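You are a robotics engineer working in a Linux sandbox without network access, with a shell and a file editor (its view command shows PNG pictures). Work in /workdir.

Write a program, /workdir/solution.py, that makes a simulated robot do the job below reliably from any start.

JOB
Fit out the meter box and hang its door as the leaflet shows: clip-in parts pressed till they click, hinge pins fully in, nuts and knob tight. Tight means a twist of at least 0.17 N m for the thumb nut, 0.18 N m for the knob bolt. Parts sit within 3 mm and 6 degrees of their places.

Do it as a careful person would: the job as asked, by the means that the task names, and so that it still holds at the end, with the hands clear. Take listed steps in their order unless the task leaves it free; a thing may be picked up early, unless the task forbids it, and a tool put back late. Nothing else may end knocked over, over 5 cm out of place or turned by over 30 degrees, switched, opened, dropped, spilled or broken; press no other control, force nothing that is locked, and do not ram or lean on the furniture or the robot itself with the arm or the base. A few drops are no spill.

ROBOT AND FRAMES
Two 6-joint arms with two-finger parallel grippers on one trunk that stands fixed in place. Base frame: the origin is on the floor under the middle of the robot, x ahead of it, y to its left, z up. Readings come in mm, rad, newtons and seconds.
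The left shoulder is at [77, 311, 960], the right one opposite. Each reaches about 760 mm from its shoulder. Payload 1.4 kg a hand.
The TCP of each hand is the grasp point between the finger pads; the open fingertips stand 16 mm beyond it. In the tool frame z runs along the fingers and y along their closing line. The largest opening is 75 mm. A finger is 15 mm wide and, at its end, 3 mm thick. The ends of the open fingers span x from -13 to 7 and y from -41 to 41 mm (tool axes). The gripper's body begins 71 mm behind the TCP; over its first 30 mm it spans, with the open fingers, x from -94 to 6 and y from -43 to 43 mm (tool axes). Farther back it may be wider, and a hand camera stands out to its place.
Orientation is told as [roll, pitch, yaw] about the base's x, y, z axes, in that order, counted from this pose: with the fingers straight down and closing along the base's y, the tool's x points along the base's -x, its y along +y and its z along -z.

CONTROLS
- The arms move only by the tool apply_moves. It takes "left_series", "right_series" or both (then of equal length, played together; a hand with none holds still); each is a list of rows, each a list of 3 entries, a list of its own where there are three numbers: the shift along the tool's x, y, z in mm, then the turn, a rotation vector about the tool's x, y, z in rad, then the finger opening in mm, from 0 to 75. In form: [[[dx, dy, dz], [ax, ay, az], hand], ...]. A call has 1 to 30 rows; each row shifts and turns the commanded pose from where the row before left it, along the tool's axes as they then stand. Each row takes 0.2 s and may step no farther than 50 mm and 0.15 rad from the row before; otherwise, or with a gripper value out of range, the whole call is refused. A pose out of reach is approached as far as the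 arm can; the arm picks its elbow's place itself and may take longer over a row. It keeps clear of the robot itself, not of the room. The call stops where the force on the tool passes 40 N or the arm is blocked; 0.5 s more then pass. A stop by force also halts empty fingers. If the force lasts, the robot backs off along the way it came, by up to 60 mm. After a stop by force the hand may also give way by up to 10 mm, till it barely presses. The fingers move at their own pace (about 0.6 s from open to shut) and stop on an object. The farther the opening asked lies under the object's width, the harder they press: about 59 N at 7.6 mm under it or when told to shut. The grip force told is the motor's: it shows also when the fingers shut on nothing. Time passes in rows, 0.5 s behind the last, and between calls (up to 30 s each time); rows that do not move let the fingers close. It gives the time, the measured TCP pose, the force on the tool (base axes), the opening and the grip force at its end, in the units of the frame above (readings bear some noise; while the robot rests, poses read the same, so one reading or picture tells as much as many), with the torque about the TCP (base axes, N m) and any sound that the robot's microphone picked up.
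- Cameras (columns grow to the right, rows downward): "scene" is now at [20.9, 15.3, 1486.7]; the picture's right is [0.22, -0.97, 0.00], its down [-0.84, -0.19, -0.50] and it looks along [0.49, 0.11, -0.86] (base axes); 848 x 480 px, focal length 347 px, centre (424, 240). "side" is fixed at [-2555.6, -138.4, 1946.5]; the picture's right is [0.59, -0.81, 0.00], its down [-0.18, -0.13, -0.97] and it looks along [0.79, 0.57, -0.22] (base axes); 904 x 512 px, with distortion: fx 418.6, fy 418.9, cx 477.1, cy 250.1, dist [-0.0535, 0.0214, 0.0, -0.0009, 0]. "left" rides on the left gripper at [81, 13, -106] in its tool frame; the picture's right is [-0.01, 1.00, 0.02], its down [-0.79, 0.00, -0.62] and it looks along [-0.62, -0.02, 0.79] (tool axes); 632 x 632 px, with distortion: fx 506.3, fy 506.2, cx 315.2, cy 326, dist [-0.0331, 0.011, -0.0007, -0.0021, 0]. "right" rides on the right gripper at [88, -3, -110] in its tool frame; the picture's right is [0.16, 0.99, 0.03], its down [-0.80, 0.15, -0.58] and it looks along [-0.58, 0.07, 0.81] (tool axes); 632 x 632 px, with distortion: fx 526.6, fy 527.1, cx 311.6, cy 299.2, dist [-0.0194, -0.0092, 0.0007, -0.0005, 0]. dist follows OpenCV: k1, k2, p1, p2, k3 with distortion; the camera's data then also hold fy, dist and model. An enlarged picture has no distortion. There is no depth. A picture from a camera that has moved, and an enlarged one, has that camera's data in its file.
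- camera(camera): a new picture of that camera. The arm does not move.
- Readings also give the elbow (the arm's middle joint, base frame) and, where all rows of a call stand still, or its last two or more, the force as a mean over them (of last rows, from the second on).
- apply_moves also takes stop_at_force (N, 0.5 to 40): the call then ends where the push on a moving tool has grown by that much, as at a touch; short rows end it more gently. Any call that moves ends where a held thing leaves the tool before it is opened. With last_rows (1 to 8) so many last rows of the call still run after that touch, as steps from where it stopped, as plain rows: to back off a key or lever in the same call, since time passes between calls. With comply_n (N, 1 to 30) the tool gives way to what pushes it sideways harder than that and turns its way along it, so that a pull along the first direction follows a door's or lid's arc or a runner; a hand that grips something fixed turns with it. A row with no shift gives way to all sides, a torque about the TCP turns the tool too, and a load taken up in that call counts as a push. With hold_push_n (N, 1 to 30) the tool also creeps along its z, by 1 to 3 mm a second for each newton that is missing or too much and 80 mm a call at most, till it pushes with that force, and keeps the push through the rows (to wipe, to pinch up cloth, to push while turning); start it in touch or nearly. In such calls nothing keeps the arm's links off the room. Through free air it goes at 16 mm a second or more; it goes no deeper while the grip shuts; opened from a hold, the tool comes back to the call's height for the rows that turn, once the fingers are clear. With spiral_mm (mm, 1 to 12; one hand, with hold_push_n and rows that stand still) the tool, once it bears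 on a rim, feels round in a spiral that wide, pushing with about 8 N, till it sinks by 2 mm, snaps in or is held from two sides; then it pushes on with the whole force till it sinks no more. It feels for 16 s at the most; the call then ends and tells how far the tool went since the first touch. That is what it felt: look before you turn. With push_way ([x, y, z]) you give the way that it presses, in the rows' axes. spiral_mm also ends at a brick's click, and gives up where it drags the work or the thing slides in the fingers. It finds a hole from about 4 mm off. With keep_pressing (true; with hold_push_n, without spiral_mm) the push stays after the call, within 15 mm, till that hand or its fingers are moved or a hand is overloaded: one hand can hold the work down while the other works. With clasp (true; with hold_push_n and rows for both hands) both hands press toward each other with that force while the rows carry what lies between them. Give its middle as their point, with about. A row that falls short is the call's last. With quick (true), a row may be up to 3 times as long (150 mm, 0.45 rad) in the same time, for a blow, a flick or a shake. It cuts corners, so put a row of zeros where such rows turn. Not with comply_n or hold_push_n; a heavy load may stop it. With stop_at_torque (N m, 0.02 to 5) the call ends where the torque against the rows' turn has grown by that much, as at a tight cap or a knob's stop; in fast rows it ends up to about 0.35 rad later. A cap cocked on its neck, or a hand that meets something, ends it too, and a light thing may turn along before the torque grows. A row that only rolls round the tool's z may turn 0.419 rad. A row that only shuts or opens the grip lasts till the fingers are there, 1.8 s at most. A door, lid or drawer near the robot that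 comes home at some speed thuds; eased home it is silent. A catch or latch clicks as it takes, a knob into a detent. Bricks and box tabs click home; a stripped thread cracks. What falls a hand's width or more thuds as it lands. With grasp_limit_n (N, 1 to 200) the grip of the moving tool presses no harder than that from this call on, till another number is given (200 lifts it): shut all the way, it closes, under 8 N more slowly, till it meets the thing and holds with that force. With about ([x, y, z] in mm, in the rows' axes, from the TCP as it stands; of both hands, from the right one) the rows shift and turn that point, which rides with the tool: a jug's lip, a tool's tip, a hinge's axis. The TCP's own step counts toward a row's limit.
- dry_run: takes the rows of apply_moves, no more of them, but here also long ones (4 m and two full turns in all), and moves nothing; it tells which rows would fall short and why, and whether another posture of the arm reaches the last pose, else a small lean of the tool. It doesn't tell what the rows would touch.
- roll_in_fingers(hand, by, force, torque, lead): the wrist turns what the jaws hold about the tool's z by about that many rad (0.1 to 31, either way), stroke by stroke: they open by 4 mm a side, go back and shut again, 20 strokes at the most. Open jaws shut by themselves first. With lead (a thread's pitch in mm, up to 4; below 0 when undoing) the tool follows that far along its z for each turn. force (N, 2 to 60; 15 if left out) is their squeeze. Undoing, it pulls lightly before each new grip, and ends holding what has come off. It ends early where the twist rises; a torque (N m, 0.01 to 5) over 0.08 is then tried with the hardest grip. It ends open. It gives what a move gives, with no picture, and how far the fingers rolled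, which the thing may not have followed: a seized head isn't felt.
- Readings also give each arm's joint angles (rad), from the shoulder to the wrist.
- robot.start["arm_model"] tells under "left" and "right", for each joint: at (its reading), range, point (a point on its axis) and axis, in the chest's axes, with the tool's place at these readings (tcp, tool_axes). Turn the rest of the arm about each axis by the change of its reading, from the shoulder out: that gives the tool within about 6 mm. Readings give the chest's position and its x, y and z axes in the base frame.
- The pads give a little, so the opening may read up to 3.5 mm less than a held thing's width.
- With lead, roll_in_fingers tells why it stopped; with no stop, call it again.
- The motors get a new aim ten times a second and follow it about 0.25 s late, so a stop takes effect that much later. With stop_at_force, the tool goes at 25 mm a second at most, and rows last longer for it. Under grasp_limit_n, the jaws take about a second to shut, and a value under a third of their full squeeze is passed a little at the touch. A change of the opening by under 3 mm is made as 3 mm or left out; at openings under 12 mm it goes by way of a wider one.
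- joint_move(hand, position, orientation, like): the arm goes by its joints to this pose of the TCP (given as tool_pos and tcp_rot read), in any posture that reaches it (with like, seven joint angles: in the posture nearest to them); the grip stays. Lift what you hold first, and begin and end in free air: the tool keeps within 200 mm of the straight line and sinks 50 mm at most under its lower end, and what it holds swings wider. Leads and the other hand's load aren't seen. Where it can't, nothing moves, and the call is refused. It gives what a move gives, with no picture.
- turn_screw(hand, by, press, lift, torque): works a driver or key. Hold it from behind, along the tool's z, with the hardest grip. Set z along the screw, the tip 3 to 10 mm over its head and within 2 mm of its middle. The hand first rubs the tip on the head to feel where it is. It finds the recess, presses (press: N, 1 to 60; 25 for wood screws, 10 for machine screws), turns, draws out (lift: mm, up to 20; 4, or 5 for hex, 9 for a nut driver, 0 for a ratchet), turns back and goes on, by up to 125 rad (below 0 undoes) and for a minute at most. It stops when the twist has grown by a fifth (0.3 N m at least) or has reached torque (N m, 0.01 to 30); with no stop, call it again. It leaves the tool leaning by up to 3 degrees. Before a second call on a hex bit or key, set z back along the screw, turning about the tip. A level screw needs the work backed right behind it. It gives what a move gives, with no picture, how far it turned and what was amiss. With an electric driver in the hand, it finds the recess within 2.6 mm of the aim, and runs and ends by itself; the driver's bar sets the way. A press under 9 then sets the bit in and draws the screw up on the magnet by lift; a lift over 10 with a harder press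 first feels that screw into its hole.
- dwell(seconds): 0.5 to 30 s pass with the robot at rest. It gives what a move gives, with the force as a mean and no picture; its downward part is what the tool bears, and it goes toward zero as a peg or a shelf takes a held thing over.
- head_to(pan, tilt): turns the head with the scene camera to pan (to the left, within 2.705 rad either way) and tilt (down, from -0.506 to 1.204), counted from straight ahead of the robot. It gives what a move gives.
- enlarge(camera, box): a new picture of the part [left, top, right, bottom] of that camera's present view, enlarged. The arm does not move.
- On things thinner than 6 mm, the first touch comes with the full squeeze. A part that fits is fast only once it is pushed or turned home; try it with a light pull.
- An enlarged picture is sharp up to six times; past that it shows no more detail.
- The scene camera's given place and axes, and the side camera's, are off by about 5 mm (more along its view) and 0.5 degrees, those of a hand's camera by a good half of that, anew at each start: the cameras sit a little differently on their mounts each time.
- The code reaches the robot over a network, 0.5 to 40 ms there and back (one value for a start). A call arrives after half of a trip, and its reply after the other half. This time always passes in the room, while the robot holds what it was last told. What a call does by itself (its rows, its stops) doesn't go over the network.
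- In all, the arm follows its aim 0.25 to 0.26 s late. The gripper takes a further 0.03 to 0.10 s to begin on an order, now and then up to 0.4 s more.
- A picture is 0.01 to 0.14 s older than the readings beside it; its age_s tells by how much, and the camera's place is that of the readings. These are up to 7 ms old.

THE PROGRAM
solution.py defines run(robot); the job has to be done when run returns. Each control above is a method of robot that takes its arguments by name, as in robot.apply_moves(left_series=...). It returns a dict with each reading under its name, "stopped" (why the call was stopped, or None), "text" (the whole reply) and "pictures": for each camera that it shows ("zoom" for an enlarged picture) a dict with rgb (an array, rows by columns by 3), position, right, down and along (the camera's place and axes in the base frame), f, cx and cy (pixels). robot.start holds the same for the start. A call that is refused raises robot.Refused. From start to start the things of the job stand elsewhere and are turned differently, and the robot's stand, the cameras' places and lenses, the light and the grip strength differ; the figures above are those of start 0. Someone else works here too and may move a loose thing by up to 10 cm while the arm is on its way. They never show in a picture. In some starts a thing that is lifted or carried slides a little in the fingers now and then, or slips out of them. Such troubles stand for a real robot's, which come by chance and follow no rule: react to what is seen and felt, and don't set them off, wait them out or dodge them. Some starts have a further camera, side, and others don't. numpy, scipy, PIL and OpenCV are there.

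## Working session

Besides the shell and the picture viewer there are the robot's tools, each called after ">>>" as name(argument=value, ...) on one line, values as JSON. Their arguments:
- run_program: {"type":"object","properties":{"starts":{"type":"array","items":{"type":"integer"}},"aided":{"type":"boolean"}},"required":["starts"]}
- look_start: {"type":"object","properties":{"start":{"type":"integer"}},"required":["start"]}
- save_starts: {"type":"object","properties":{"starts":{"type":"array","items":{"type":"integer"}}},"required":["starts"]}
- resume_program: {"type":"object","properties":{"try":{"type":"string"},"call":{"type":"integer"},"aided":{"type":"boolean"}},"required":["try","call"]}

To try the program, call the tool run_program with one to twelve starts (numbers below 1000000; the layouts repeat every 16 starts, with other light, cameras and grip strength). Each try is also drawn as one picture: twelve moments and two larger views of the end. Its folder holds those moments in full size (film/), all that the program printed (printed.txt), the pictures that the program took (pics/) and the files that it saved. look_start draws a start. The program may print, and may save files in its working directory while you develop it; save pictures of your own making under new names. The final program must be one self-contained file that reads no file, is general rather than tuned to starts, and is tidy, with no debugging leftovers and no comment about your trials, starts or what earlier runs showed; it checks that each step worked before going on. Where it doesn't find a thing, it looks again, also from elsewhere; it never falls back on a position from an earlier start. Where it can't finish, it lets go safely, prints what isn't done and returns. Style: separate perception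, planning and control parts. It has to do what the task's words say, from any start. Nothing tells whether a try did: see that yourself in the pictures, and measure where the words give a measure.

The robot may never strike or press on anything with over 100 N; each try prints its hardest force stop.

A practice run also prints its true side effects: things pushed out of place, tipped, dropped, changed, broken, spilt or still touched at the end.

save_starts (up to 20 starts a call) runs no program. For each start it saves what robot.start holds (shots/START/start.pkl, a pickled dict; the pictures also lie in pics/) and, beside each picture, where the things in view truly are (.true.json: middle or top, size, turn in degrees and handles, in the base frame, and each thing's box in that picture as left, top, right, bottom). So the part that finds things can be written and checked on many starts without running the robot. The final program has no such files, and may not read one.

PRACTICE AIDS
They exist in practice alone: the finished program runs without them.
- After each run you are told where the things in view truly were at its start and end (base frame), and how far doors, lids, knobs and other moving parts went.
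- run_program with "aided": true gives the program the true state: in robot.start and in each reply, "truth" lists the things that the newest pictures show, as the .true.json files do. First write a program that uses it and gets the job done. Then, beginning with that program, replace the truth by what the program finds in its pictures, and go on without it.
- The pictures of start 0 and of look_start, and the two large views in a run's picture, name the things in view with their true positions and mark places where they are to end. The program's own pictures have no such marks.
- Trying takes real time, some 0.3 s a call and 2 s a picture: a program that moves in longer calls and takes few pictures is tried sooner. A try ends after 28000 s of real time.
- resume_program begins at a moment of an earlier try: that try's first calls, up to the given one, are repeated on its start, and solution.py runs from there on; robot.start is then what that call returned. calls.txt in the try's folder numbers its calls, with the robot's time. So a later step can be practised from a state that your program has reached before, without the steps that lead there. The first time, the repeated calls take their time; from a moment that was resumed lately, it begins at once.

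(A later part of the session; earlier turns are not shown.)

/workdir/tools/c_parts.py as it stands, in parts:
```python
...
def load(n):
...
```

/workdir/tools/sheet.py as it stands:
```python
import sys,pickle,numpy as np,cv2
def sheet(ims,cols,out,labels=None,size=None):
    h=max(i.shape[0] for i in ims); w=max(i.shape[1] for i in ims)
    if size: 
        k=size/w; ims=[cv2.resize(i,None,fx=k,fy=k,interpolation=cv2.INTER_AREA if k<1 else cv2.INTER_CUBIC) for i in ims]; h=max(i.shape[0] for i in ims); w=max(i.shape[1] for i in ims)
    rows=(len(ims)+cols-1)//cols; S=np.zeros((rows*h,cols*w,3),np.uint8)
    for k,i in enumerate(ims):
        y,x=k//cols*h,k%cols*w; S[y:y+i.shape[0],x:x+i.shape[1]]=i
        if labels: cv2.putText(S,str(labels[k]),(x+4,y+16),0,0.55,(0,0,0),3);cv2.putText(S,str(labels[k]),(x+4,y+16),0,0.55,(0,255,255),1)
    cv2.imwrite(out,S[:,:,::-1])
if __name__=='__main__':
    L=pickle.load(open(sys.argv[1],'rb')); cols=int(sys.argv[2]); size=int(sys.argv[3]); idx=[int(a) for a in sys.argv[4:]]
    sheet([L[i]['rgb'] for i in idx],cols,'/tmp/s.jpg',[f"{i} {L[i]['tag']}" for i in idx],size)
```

```bash
cd /workdir && cat exp/dev.py exp/e4.py tools/calib.py tools/d_box.py tools/d_find.py; ls runs data
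```

```text
import pickle, time
class DevArm:
    def __init__(s,robot,hand):
        s.r=robot; s.h=hand; s.last=robot.start; s.cmd=s.read(); s.w=75
    def read(s): return pose_from_reading(s.last[s.h+'_tool_pos'],s.last[s.h+'_tcp_rot'])
    def jm(s,T):
        s.last=s.r.joint_move(hand=s.h,position=list(map(float,T[:3,3])),orientation=angles_of(T)); s.cmd=T.copy(); return s.last
    def path(s,poses,w=None,**kw):
        if w is not None: s.w=w
        rows=[]
        for T in poses:
            d=inverse(s.cmd)@T; rows.append([d[:3,3].tolist(),rotvec(d).tolist(),s.w]); s.cmd=T.copy()
        for i in range(0,len(rows),30):
            s.last=s.r.apply_moves(**{s.h+'_series':rows[i:i+30]},**kw)
            if s.last['stopped']: print('STOP',s.last['stopped']); break
        return s.last
    def line(s,T,w=None,step=35,**kw):
        d,a=gap(s.cmd,T); n=max(1,math.ceil(d/step),math.ceil(a/0.14)); A=s.cmd.copy()
        return s.path([blend(A,T,(i+1)/n) for i in range(n)],w,**kw)
    def joints(s,T,w=None):
        q0,_=solve_joints(s.h,s.cmd); q1,m=solve_joints(s.h,T); n=1
        while True:
            P=[s.cmd]+[forward(s.h,q0+(q1-q0)*(i+1)/n) for i in range(n)]
            g=np.array([gap(a,b) for a,b in zip(P,P[1:])]).max(0)
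            if g[0]<45 and g[1]<0.145: break
            n+=1
            if n>200: raise Exception('no path')
        return s.path(P[1:],w)
def tool(p,yaw=0,tilt=0):
    return pose(p,rot(yaw*DEG*Z)@rot(-tilt*DEG*Y)@TOOL_DOWN)
def campose(c): return pose(c['position'],np.column_stack([c['right'],c['down'],c['along']]))
LOG=[]
def snap(robot,cam,box=None,arms=(),tag=''):
    r=robot.camera(camera=cam) if box is None else robot.enlarge(camera=cam,box=[int(round(np.clip(b,0,m))) for b,m in zip(box,(848,480)*2 if cam=='scene' else (632,)*4)])
    p=dict(list(r['pictures'].values())[0]); p['cam']=cam; p['tag']=tag; p['truth']=r.get('truth'); p['zoom']=box is not None
    p['arms']={a.h:dict(cmd=a.cmd.copy(),read=a.read(),last={k:v for k,v in a.last.items() if k not in('pictures','text')}) for a in arms}
    LOG.append(p); return p
def dump(): pickle.dump(LOG,open('log.pkl','wb'))
KP=np.array([80,80,80,10,10,10.])*1000
def run(robot):
    try: run2(robot)
    finally: dump()
def both(robot,arms,qs,w,still=0,n=1):
    q0=[solve_joints(a.h,a.cmd)[0] for a in arms]
    while True:
        P=[[a.cmd]+[forward(a.h,u+(v-u)*(i+1)/n) for i in range(n)] for a,u,v in zip(arms,q0,qs)]
        g=np.array([gap(a,b) for p in P for a,b in zip(p,p[1:])]).max(0)
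        if g[0]<45 and g[1]<0.145: break
        n+=1
    kw={}
    for a,p in zip(arms,P):
        p=p+[p[-1]]*still; kw[a.h+'_series']=[[(inverse(u)@v)[:3,3].tolist(),rotvec(inverse(u)@v).tolist(),w] for u,v in zip(p,p[1:])]; a.cmd=p[-1]; a.w=w
    r=robot.apply_moves(**kw)
    for a in arms: a.last=r
    if r['stopped']: print('STOP',r['text'][:400])
def run2(robot):
    L,R=DevArm(robot,'left'),DevArm(robot,'right'); A=(L,R)
    zero=abs(robot.start['left_tool_pos'][0]-265.5)<.6 and abs(robot.start['right_tool_pos'][1]+161.8)<.6
    park={'left':tool([190,470,1000],30),'right':tool([190,-370,1000],-10)}
    for a in A: a.joints(park[a.h]); a.jm(park[a.h])
    def rec(tag):
      for a in A:
        l=a.last; LOG.append(dict(tag=tag,h=a.h,cmd=a.cmd.copy(),read=a.read(),F=l[a.h+'_wrist_force'],M=l[a.h+'_wrist_torque'],stopped=l['stopped'],clock=l['clock'],q=l[a.h+'_joint angles']))
    rng=np.random.default_rng(0); t0=time.time()
    for k in range(14):
        qs=[]
        for a,sg in ((L,1),(R,-1)):
            while True:
                q,m=solve_joints(a.h,tool([rng.uniform(330,640),sg*rng.uniform(180,330),rng.uniform(880,930)],rng.uniform(-70,70),rng.uniform(0,35)))
                if m>0.17: break
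            qs.append(q)
        both(robot,A,qs,40,2); rec('big')
        for j in range(7):
            d=np.array([2,3,2.5,2.5,2.5,2.5])*DEG*rng.choice([-1,1],6)*rng.uniform(.5,1,6)
            both(robot,A,[q+d for q in qs],40,2 if k%2 else 0); rec('small')
            if j==6:
                for i in range(3): both(robot,A,[q+d for q in qs],40,0); rec('same')
    print('time',time.time()-t0,L.last['clock'])
    if not zero: return
    B,x=pickle.load(open('/workdir/data/cal.pkl','rb'))[0]; off={'left':x[17:23],'right':x[29:35]}; s=0.944
    B=B.copy()
    def at(a,dy,z): return tool(apply(B,np.array([-75 if a is L else 75,-88,z])*s+[0,dy,0]),yaw_of(B)/DEG+90+(-10 if a is L else 20),15)
    both(robot,A,[solve_joints(a.h,at(a,8,130))[0]-off[a.h] for a in A],0)
    both(robot,A,[solve_joints(a.h,at(a,8,45))[0]-off[a.h] for a in A],0,2,4); snap(robot,'scene',[300,100,560,300],A); rec('in')
    p0=[forward(a.h,solve_joints(a.h,a.read())[0]+off[a.h])[:3,3] for a in A]
    for F in range(2,38,2):
        qs=[];o=[]
        for a,p in zip(A,p0):
            now=forward(a.h,solve_joints(a.h,a.read())[0]+off[a.h]); dy=(now[:3,3]-p)@B[:3,1]
            q=solve_joints(a.h,at(a,dy+8,45))[0]; qs.append(q-off[a.h]+jacobian(a.h,q)[:3].T@(-F*B[:3,1])/KP); o+=[dy]
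        print(F-2,np.round(o,1),L.last['left_wrist_force'],L.last['right_wrist_force'])
        if max(o)<-32: break
        both(robot,A,qs,0,2); rec('pull')
        if L.last['stopped']: break
    snap(robot,'scene',[300,100,560,300],A)
    both(robot,A,[solve_joints(a.h,at(a,dy+18,45))[0]-off[a.h] for a in A],0,0,4)
    both(robot,A,[solve_joints(a.h,at(a,dy+18,150))[0]-off[a.h] for a in A],0,0,4)
"""dev bundle adjustment of shape parameters + per-view poses"""
import sys,pickle,re; sys.path[:0]=['/workdir/src','/workdir/tools']
G={}
import glob
for f in sorted(glob.glob('/workdir/src/*.py')): exec(compile(open(f).read(),f,'exec'),G)
globals().update({k:v for k,v in G.items() if not k.startswith('__')})
from sheet import sheet
np.set_printoptions(precision=2,suppress=True,linewidth=200)
class V(View):
    def __init__(s,p): View.__init__(s,p); s.p=p; s.mask=None
def finger_masks(L):
    M={}
    for h in HANDS:
        st=np.array([V(p).rgb.max(2) for p in L if p['cam']==h and not p['zoom'] and p['tag']!='grip'])
        M[h]=cv2.dilate((np.percentile(st,80,axis=0)<100).astype(np.uint8),np.ones((9,9)))>0; M[h][530:]=True
    return M
def edges(v,b,others=()):
    idx,P,w=b.visible_edges(v.eye); uv=v.project(P); h,wd=v.rgb.shape[:2]
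    ok=(uv>4).all(1)&(uv<[wd-5,h-5]).all(1)
    for o in others: ok&=~o.hides(P,v.eye)
    if v.mask is not None: ok[ok]&=~v.mask[uv[ok,1].astype(int),uv[ok,0].astype(int)]
    idx,P,w,uv=idx[ok],P[ok],w[ok],uv[ok]
    t=unit(v.project(P+0.1*b.shape.tangents[idx]@b.pose[:3,:3].T)-uv); return idx,P,w,uv,np.column_stack([-t[:,1],t[:,0]])
def peaks(v,uv,n,R): return v.edge_profiles(uv,n,R)[::-1]
def rows(v,b,R,sig,others=()):
    idx,P,w,uv,n=edges(v,b,others); off,st=peaks(v,uv,n,R)
    sc=st*np.exp(-0.5*(off/sig)**2); k=sc.argmax(1); i=np.arange(len(k)); r=off[i,k]; ww=w*sc[i,k]
    Q=(P-v.eye)@v.pose[:3,:3]; g=np.column_stack([n,-np.sum(n*Q[:,:2],1)/Q[:,2]])*(v.f/Q[:,2:]); g=g@v.pose[:3,:3].T
    return idx,P,g,r,ww,ww.sum()/w.sum()
def fit(v,b,sigs=(10,7,5,3,3,2,2,1.2,1.2,1.2),prior=(10,0.1)):
    for sg in sigs:
        idx,P,g,r,w,q=rows(v,b,int(2.5*sg)+1,sg); c=b.middle; J=np.hstack([g,np.cross(P-c,g)])
        d=np.linalg.solve(J.T@(J*w[:,None])/sg**2/10+np.diag([prior[0]**-2]*3+[prior[1]**-2]*3),J.T@(w*r)/sg**2/10); b=b.at(shifted(turned(b.pose,d[3:],c),d[:3]))
    return b,q
def draw(v,bs,zoom=1,others=()):
    im=cv2.resize(v.rgb,None,fx=zoom,fy=zoom,interpolation=cv2.INTER_CUBIC)
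    for b in bs:
        idx,P,w,uv,n=edges(v,b,others)
        for u,m in zip((uv+.5)*zoom-.5,n):
            t=np.array([m[1],-m[0]])*1.0; cv2.line(im,tuple(((u-t)*16).astype(int)),tuple(((u+t)*16).astype(int)),(255,0,255),1,cv2.LINE_AA,4)
    return im
class Par(dict):
    def __call__(s,name,val=None,sd=2.0):
        if name not in s: s[name]=float(val); s.sd[name]=sd; s.v0[name]=float(val)
        return s[name]
    def __init__(s): s.sd={}; s.v0={}
def corners_of(items): return np.vstack([i.corners for i in items if isinstance(i,Piece)]+[i.corners for i in items if isinstance(i,Mark)])
def bundle(make,P,obs,sigs=(5,4,3,3,2,2,1.5,1.2,1.2,1.2),spacing=2.0,others=lambda i,b:()):
    """obs: list of [view, pose, scale]"""
    for sg in sigs:
        sh=Shape(make(P),spacing); names=list(P); D=[]
        for k in names:
            P[k]+=0.01; D.append((corners_of(make(P))-sh.corners)/0.01); P[k]-=0.01
        D=np.array(D); m=len(names); n=m+6*len(obs); H=np.zeros((n,n)); rhs=np.zeros(n); Q=[]
        for i,(v,T,s) in enumerate(obs):
            b=Body(sh,T,s); k=max(1,v.f/1200) if v.p['cam']!='scene' else 1
            idx,Pw,g,r,w,q=rows(v,b,int(2.5*sg*k)+1,sg*k,others(i,b)); Q.append(q); w=w/(sg*k)**2/3
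            dP=D[:,sh.ends[idx,0]]*(1-sh.share[idx])+D[:,sh.ends[idx,1]]*sh.share[idx]
            J=np.hstack([np.einsum('knj,nj->nk',dP,g@T[:3,:3])*s,g,np.cross(Pw-b.middle,g)]); j=np.r_[:m,m+6*i:m+6*i+6]
            H[np.ix_(j,j)]+=J.T@(J*w[:,None]); rhs[j]+=J.T@(w*r)
        sd=np.array([P.sd[k] for k in names]); H[np.diag_indices(n)]+=np.r_[sd**-2,np.tile([1e-2]*3+[100]*3,len(obs))]; rhs[:m]+=np.array([P.v0[k]-P[k] for k in names])/sd**2
        d=np.linalg.solve(H,rhs)
        for k,x in zip(names,d): P[k]+=x
        for i,o in enumerate(obs): e=d[m+6*i:m+6*i+6]; o[1]=shifted(turned(o[1],e[3:],Body(sh,o[1],o[2]).middle),e[:3])
    C=np.sqrt(np.diag(np.linalg.inv(H)))
    print(' '.join(f'{k}={P[k]:.2f}({c:.1f})' for k,c in zip(names,C))); print('q',np.round(Q,2))
    return Shape(make(P),spacing)
from calib import *
import time
out={}
for n in range(16):
    L=pickle.load(open(f'/workdir/data/scene{n}.pkl','rb')); t0=time.time(); v=View(L[0])
    H=[slide(v,Body(BOX,pose([x,y,766],rot(Z*(a-90)*DEG)),.96),14) for x in (530,610,690) for y in range(-160,241,80) for a in(-10,-5,0,5,10)]
    H.sort(key=lambda h:-h[0]); b=H[0][1]; t1=time.time()
    m=View(stitch(L[1:])); o=f'{n} {H[0][0]:.2f} {H[8][0]:.2f} t{t1-t0:.1f}'
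    A=frame(Y,b.middle-v.eye); S=lambda a,d,t,y:np.hstack([spread([a,a,d],0,A)[:,:3],spread(0,[t,t,y])[:,3:]])
    for vv,sp,shapes in((v,S(4,40,.01,.05),[BOX]),(v,S(2,15,.012,.012),[BOX,BOARD,RACK_SHAPE]),(m.reduced(2),S(1.5,5,.008,.004),[BOX,BOARD,RACK_SHAPE]),(m,spread(2,.004),[BOX,BOARD,RACK_SHAPE])):
        f=align([vv],[Body(s,b.pose,b.scale) for s in shapes],sp,limit=1200); b=b.at(f.motion@b.pose); o+=f' {f.score:.2f} {b.pose[:3,3]}'
    e=[]
    for s in (BOX,BOARD,RACK_SHAPE):
        f=align([m],[Body(s,b.pose,b.scale)],spread([2,2,0],[0,0,.005])); e+=[f.score,*f.twist[:2]]
    print(o,b.pose[2,:2]/DEG,np.array(e),round(time.time()-t1,1))
    # express camera in a world in which the box is level and true to scale
    tr=L[0]['truth']; s=max([t['size'] for t in tr if t['name']=='case door'][0])/271.3; R=rot(Z*yaw_of(b.pose))
    T=pose(np.mean([t['centre'] for t in tr if t['name']=='hinge pin'],0)-R@(RACK+[0,0,21.8])*s,R); rel=inverse(b.pose)@m.pose; rel[:3,3]*=s/b.scale
    out[n]=(T,s,T@rel)
pickle.dump(out,open('/workdir/data/jigs2.pkl','wb'))
from calib import *
import time
J=pickle.load(open('/workdir/data/jigs2.pkl','rb')); ims=[]; res={}
ORDER=[(DOOR,1),(FUSE_BOARD,1),(METER,1),(WINDOW,1),(SWITCH,1),(COVER,1),(CARRIER,3),(LINK,1),(CABLE_GROMMET,2),(EARTH_GROMMET,1),(NUT,2)]
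def crop(m,b,r=45):
    u=m.project(b.middle).astype(int); r=int(max(r,b.radius*2.2)); p=dict(m.p); x,y=max(u[0]-r,0),max(u[1]-r,0); p['rgb']=m.rgb[y:u[1]+r,x:u[0]+r]; p['cx']-=x; p['cy']-=y; v=V(p); v.pose=m.pose
    return cv2.resize(draw(v,[b],3),(190,190),interpolation=cv2.INTER_AREA)
if __name__=='__main__':
  for n in [int(a) for a in sys.argv[1:]] or range(16):
    L=pickle.load(open(f'/workdir/data/scene{n}.pkl','rb')); T,s,C=J[n]; m=V(stitch(L[1:])); m.pose=C; t0=time.time()
    known=[Body(x,T,s) for x in(BOX,BOARD,RACK_SHAPE)]; F=Finder(m,known[0],np.median(m.rgb[silhouette(m,known[:1])>0],axis=0),Relief(T[2,3]+BENCH_TOP*s,known)); o=f'{n:2d}'; res[n]=[]
    known+=[Body(k.shape,T@pose(p[:3,3]*s,p[:3,:3]),s) for k,p in zip((KNOB,PIN,PIN),[KNOB_IN_RACK]+PINS_IN_RACK)]
    for kind,c in ORDER:
        f=F.find(kind,c+1,known); o+=' '+kind.name.split()[-1][:2]; tr=[t for t in L[0]['truth'] if t['name']==kind.name]
        for sc,b,lean,_ in f[:c]:
            known.append(b); o+=f' {sc*100:.0f}'; res[n].append((kind.name,b.pose)); tilt=math.acos(np.clip(b.pose[2,2],-1,1))/DEG; bad=lean or (tilt>20 and kind not in(CARRIER,SWITCH))
            if tr:
                t=min(tr,key=lambda t:norm(t['centre']-b.middle)); e=norm(t['centre']-b.middle)-0.008*norm(b.middle-known[2].middle)
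                if e>3.5 or abs(tilt-t['tilt'])>6: o+=f'(!{e:.0f} t{tilt:.0f}/{t["tilt"]:.0f})'; bad=True
            if bad: ims.append((crop(m,b),f'{n} {kind.name[-5:]} {tilt:.0f}'))
        o+=f'|{f[c][0]*100:.0f}' if len(f)>c else '|-' if len(f)==c else ' MISSING'
    print(o,f'{time.time()-t0:.0f}s')
  ims=ims[:50]; sheet([i[0] for i in ims],10,'/tmp/s.jpg',[i[1] for i in ims])
  if len(res)==16: pickle.dump(res,open('/workdir/data/found.pkl','wb'))
data:
boxes.pkl
boxfit5.pkl
cal.pkl
e3.pkl
err.pkl
found.pkl
jigs.pkl
jigs2.pkl
par_cable_grommet.pkl
par_case_door.pkl
par_earth_grommet.pkl
par_electric_meter.pkl
par_fuse_board.pkl
par_fuse_carrier.pkl
par_hinge_pin.pkl
par_main_switch.pkl
par_neutral_link.pkl
par_terminal_cover.pkl
par_thumb_nut.pkl
scene0.jpg
scene0.pkl
scene1.jpg
scene1.pkl
scene10.jpg
scene10.pkl
scene11.jpg
scene11.pkl
scene12.jpg
scene12.pkl
scene13.jpg
scene13.pkl
scene14.jpg
scene14.pkl
scene15.jpg
scene15.pkl
scene2.jpg
scene2.pkl
scene3.jpg
scene3.pkl
scene4.jpg
scene4.pkl
scene5.jpg
scene5.pkl
scene6.jpg
scene6.pkl
scene7.jpg
scene7.pkl
scene8.jpg
scene8.pkl
scene9.jpg
scene9.pkl
views0.pkl
views5.pkl

runs:
001_start0
003_start0
004_start3
004_start5
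005_start0
005_start1
005_start10
005_start11
005_start12
005_start13
005_start2
005_start4
005_start6
005_start7
005_start8
005_start9
006_start14
006_start15
008_start0
008_start5
009_start0
011_start0
011_start1
011_start2
011_start3
```

View /workdir/start0/pics/000_scene.png

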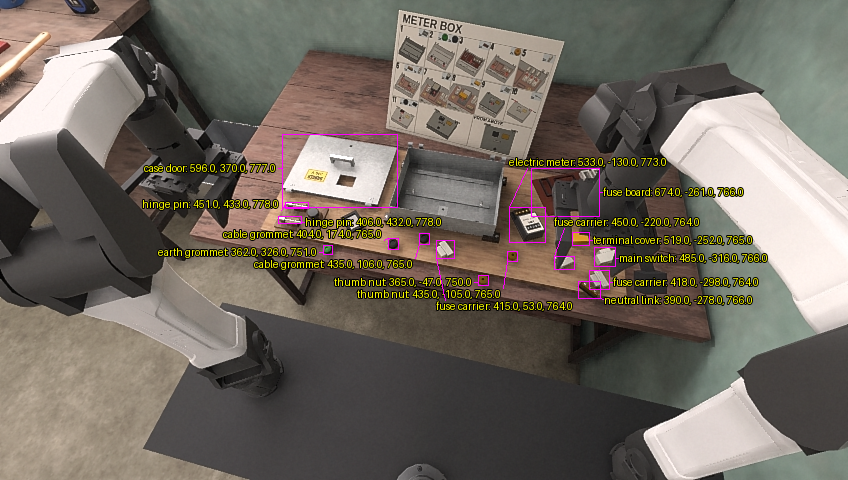

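```bash
cd /workdir && python3 -c "
import cv2
for n in (0,14):
    im=cv2.imread(f'data/scene{n}.jpg'); print(im.shape)
"; cat exp/e1.py; cat tools/c_rack.py | head -40; cat tools/sheet.py
```

```text
(960, 2544, 3)
(960, 2544, 3)
def run(robot):
    L,R=DevArm(robot,'left'),DevArm(robot,'right')
    L.joints(tool([190,470,1000],30)); R.joints(tool([190,-370,1000],-10))
    robot.head_to(pan=0.08,tilt=0.92)
    c=snap(robot,'scene',arms=(L,R))
    C=campose(c)
    P=apply(inverse(C),[[x,y,750] for x in (310,880) for y in (-520,640)])
    uv=P[:,:2]/P[:,2:]*c['f']+[c['cx'],c['cy']]
    lo,hi=uv.min(0),uv.max(0)
    nx,ny=3,2
    w=(hi[0]-lo[0])/nx; h=w*480/848; 
    y0=(lo[1]+hi[1])/2-h
    print(w,h,hi-lo)
    for j in range(ny):
        for i in range(nx):
            snap(robot,'scene',[lo[0]+i*w,y0+j*h,lo[0]+(i+1)*w,y0+(j+1)*h])
    dump()
from calib import *
def hand_views(n):
    B,x=pickle.load(open('/workdir/data/cal.pkl','rb'))[n]; L=pickle.load(open(f'/workdir/data/views{n}.pkl','rb')); VS={}
    for i,p in enumerate(L):
        h=p['cam']
        if h!='scene' and p['tag']!='grip':
            v=V(p); a=p['arms'][h]; q=solve_joints(h,a['read'])[0]; y=x[17:29] if h=='left' else x[29:]
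            v.pose=forward(h,q+y[:6])@inverse(a['read'])@v.pose@pose(y[6:9],rot(y[9:])); v.blockers=[Body(gripper_shape(75),forward(h,q+y[:6]))]; VS[i]=v
    return VS
def rack(P):
    h=P('h',7.8); kx=P('kx',59); k=P('k',14)
    it=[block((P('x0',-43.2),P('x1',76.6)),P('w',83.7),(0,h),'wood'),block((kx-k,kx+k),2*k,(h,P('kh',26)),'wood')]
    for y in(-P('py',24,.1),P('py')):
        x=(P('b0',-9),P('b1',23)); w=P('bw',9)
        it+=[block(x,(y-w,y+w),(h,20),'wood'),block(x,(y-w,y-P('g',2.4,.001)),(20,P('bh',24)),'wood'),block(x,(y+P('g'),y+w),(20,P('bh')),'wood'),block((P('s0',-29),P('s1',-16)),(y-P('sw',3.5),y+P('sw')),(h,16.4),'wood')]
    it+=[drum(P('kr',15),(P('k0',32.5),P('k1',44)),'black',sides=8,smooth=False,bevel=.5).moved(pose([kx,0,0],rot(Z*math.pi/8)))]
    for y in(-P('py'),P('py')): it+=[p.moved(pose([30.5,y,P('pz',22)],rot(-Y*90*DEG))) for p in PIN.shape.pieces]
    return [i.moved(pose([P('rx',-380),P('ry',-140.5),P('top',-12)])) for i in it]
def make(P):
    t=P('top',-12); it=box_items()+[block(P('bx',920),(P('by0',-195),P('by1',154.5)),(t-P('bt',14.2),t),'wood')]+rack(P); ch=P('ch',8)
    for sx in(-1,1):
        it+=[block(sx*np.array([P('c0',106),P('c1',150)]),(P('cy0',-110),-102.5),(t,ch),'iron'),block(sx*np.array([132.5,P('c1')]),(-102.5,P('cy1',-80)),(t,ch),'iron'),block(sx*np.array([132.5,P('c1')]),(P('cy2',80),P('cy3',110)),(t,ch),'iron')]
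    return it
if __name__=='__main__':
    J=pickle.load(open('/workdir/data/jigs2.pkl','rb')); obs=[]; P=Par(); sh=Shape(rack(P))
    for n in range(16):
        L=pickle.load(open(f'/workdir/data/scene{n}.pkl','rb')); T,s,C=J[n]; m=V(stitch(L[1:])); m.pose=C; obs.append([m,T,s])
    for n in(0,5):
        VS=hand_views(n); T,s,C=J[n]
        T=shifted(T,[0,0,11])
        for i in [i for i in VS if VS[i].p['tag']=='box' and not VS[i].p['zoom']]:
            f=align([VS[i]],[Body(BOX,T,s)],spread(8,.03),tries=300)
            if f.score>.5: obs.append([VS[i],f.motion@T,s])
        for i in range(50,62,2):
            f=align([VS[i]],[Body(sh,T,s)],spread(6,.02),tries=300); obs.append([VS[i],f.motion@T,s])
    sh=bundle(make,P,obs,(5,4,3,3,2,2,1.5,1.2,1.2),3.0,lambda i,b:obs[i][0].blockers)
    sheet([draw(o[0],[Body(sh,o[1],o[2])]) for o in obs[16:25:3]],3,'/tmp/s.jpg')
import sys,pickle,numpy as np,cv2
def sheet(ims,cols,out,labels=None,size=None):
    h=max(i.shape[0] for i in ims); w=max(i.shape[1] for i in ims)
    if size: 
        k=size/w; ims=[cv2.resize(i,None,fx=k,fy=k,interpolation=cv2.INTER_AREA if k<1 else cv2.INTER_CUBIC) for i in ims]; h=max(i.shape[0] for i in ims); w=max(i.shape[1] for i in ims)
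    rows=(len(ims)+cols-1)//cols; S=np.zeros((rows*h,cols*w,3),np.uint8)
    for k,i in enumerate(ims):
        y,x=k//cols*h,k%cols*w; S[y:y+i.shape[0],x:x+i.shape[1]]=i
        if labels: cv2.putText(S,str(labels[k]),(x+4,y+16),0,0.55,(0,0,0),3);cv2.putText(S,str(labels[k]),(x+4,y+16),0,0.55,(0,255,255),1)
    cv2.imwrite(out,S[:,:,::-1])
if __name__=='__main__':
    L=pickle.load(open(sys.argv[1],'rb')); cols=int(sys.argv[2]); size=int(sys.argv[3]); idx=[int(a) for a in sys.argv[4:]]
    sheet([L[i]['rgb'] for i in idx],cols,'/tmp/s.jpg',[f"{i} {L[i]['tag']}" for i in idx],size)
```

View /workdir/data/scene14.jpg

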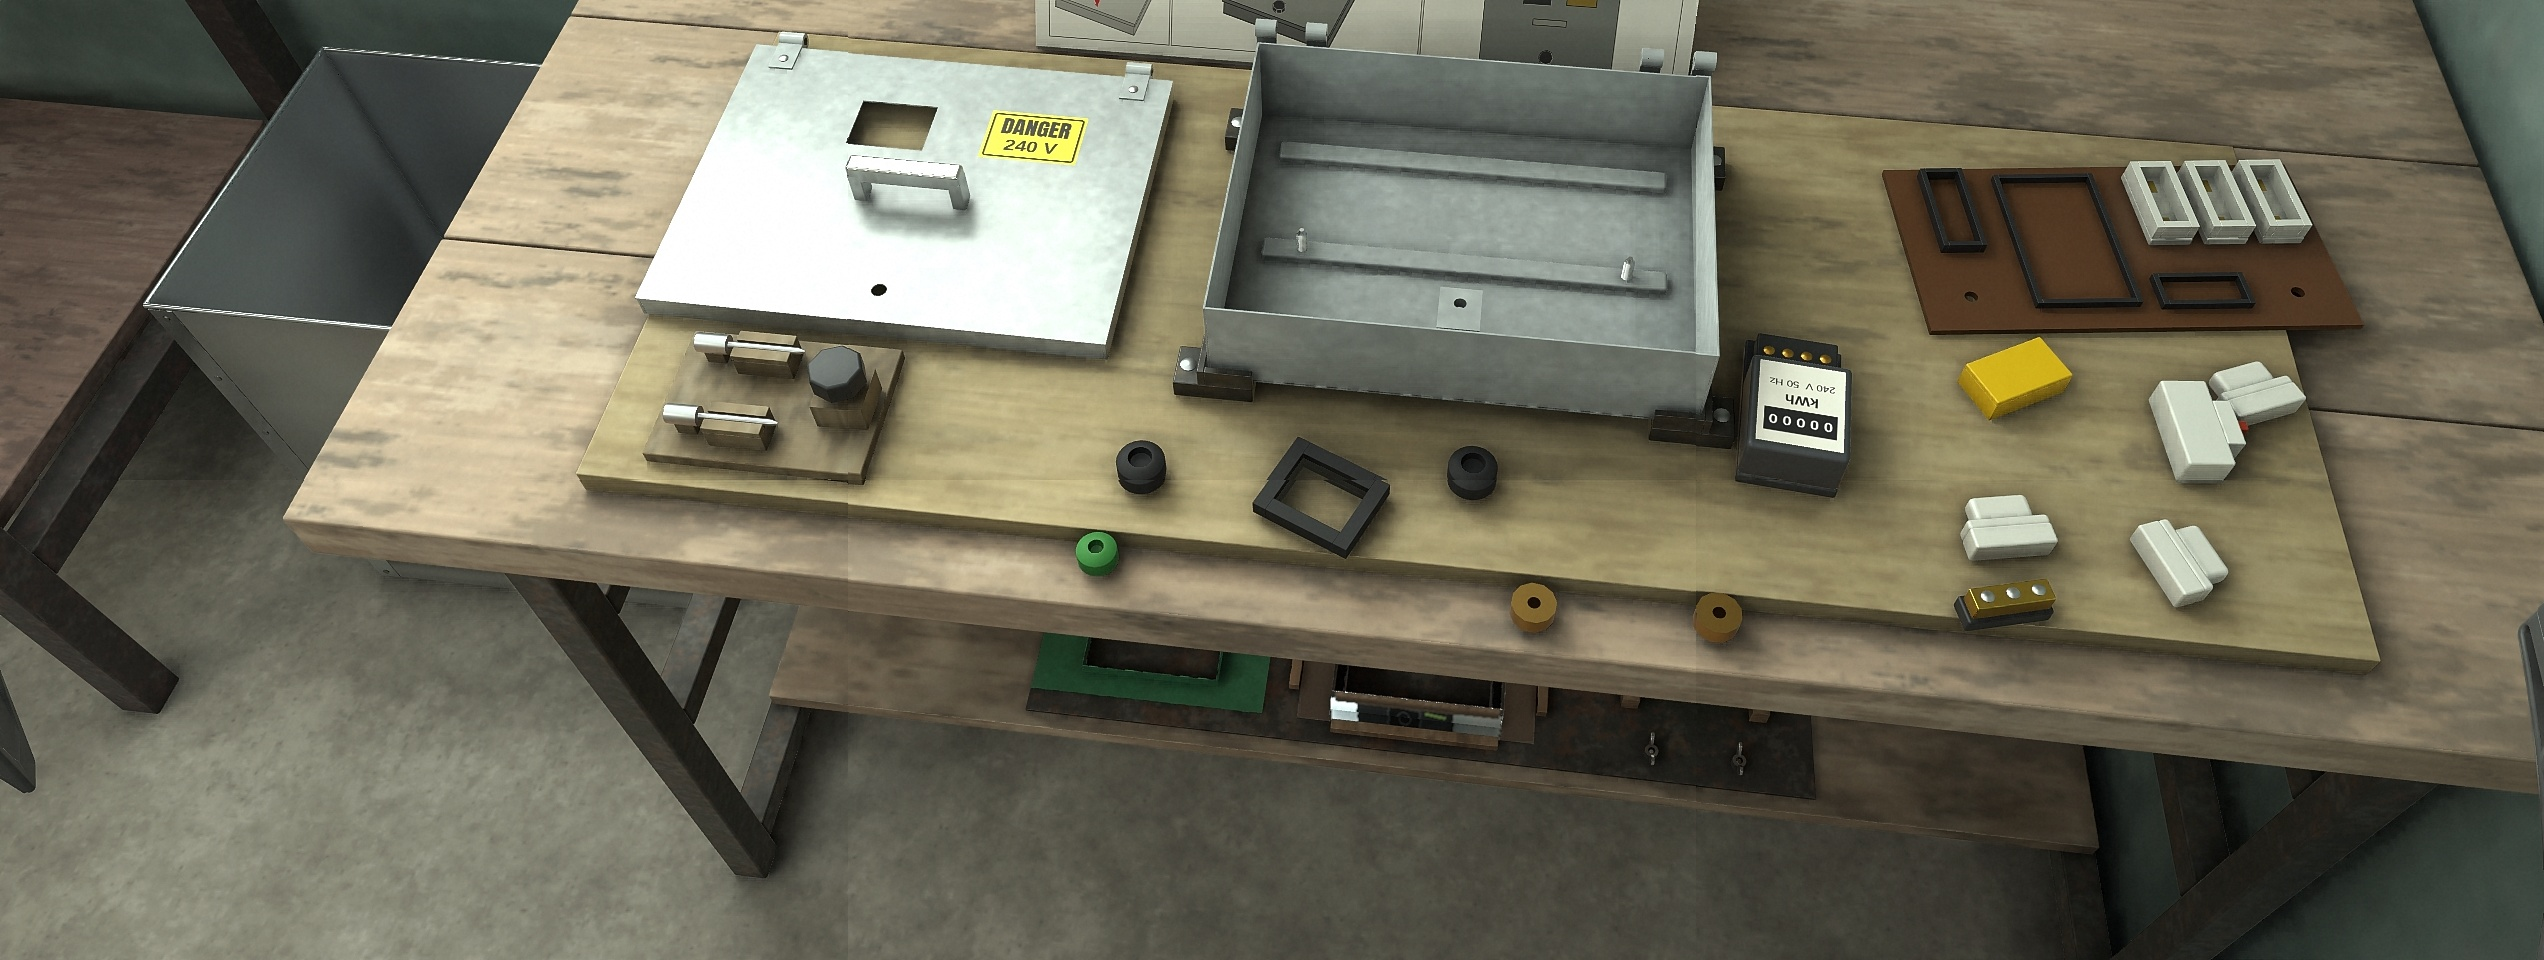

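```bash
cd /workdir && git status 2>/dev/null | head -3; git init -q . 2>/dev/null; printf 'runs/\nshots/\ndata/\nstart*/\n*.png\n*.jpg\n__pycache__/\n' > .gitignore; git add -A >/dev/null 2>&1; git -c user.name=a -c user.email=a@b commit -qm lib 2>&1 | tail -1; ls; python3 -c "
import pickle,glob
s=pickle.load(open(sorted(glob.glob('shots/*/start.pkl'))[0],'rb')); print(list(s)); print(list(s['pictures']), list(s['pictures']['left']))
"
```

```text
bash: line 175: git: command not found
data
exp
pics
runs
shots
solution.py
src
start0
tools
['stopped', 'text', 'clock', 'left_tool_pos', 'left_tcp_rot', 'left_wrist_force', 'left_wrist_torque', 'left_gripper_width', 'left_grip_force', 'left_joint angles', 'left_elbow', 'right_tool_pos', 'right_tcp_rot', 'right_wrist_force', 'right_wrist_torque', 'right_gripper_width', 'right_grip_force', 'right_joint angles', 'right_elbow', 'chest position', 'chest axes', 'head pan, tilt', 'pictures', 'arm_model']
['scene', 'right', 'left', 'side'] ['position', 'right', 'down', 'along', 'f', 'cx', 'cy', 'fy', 'dist', 'model', 'age_s', 'rgb']
```

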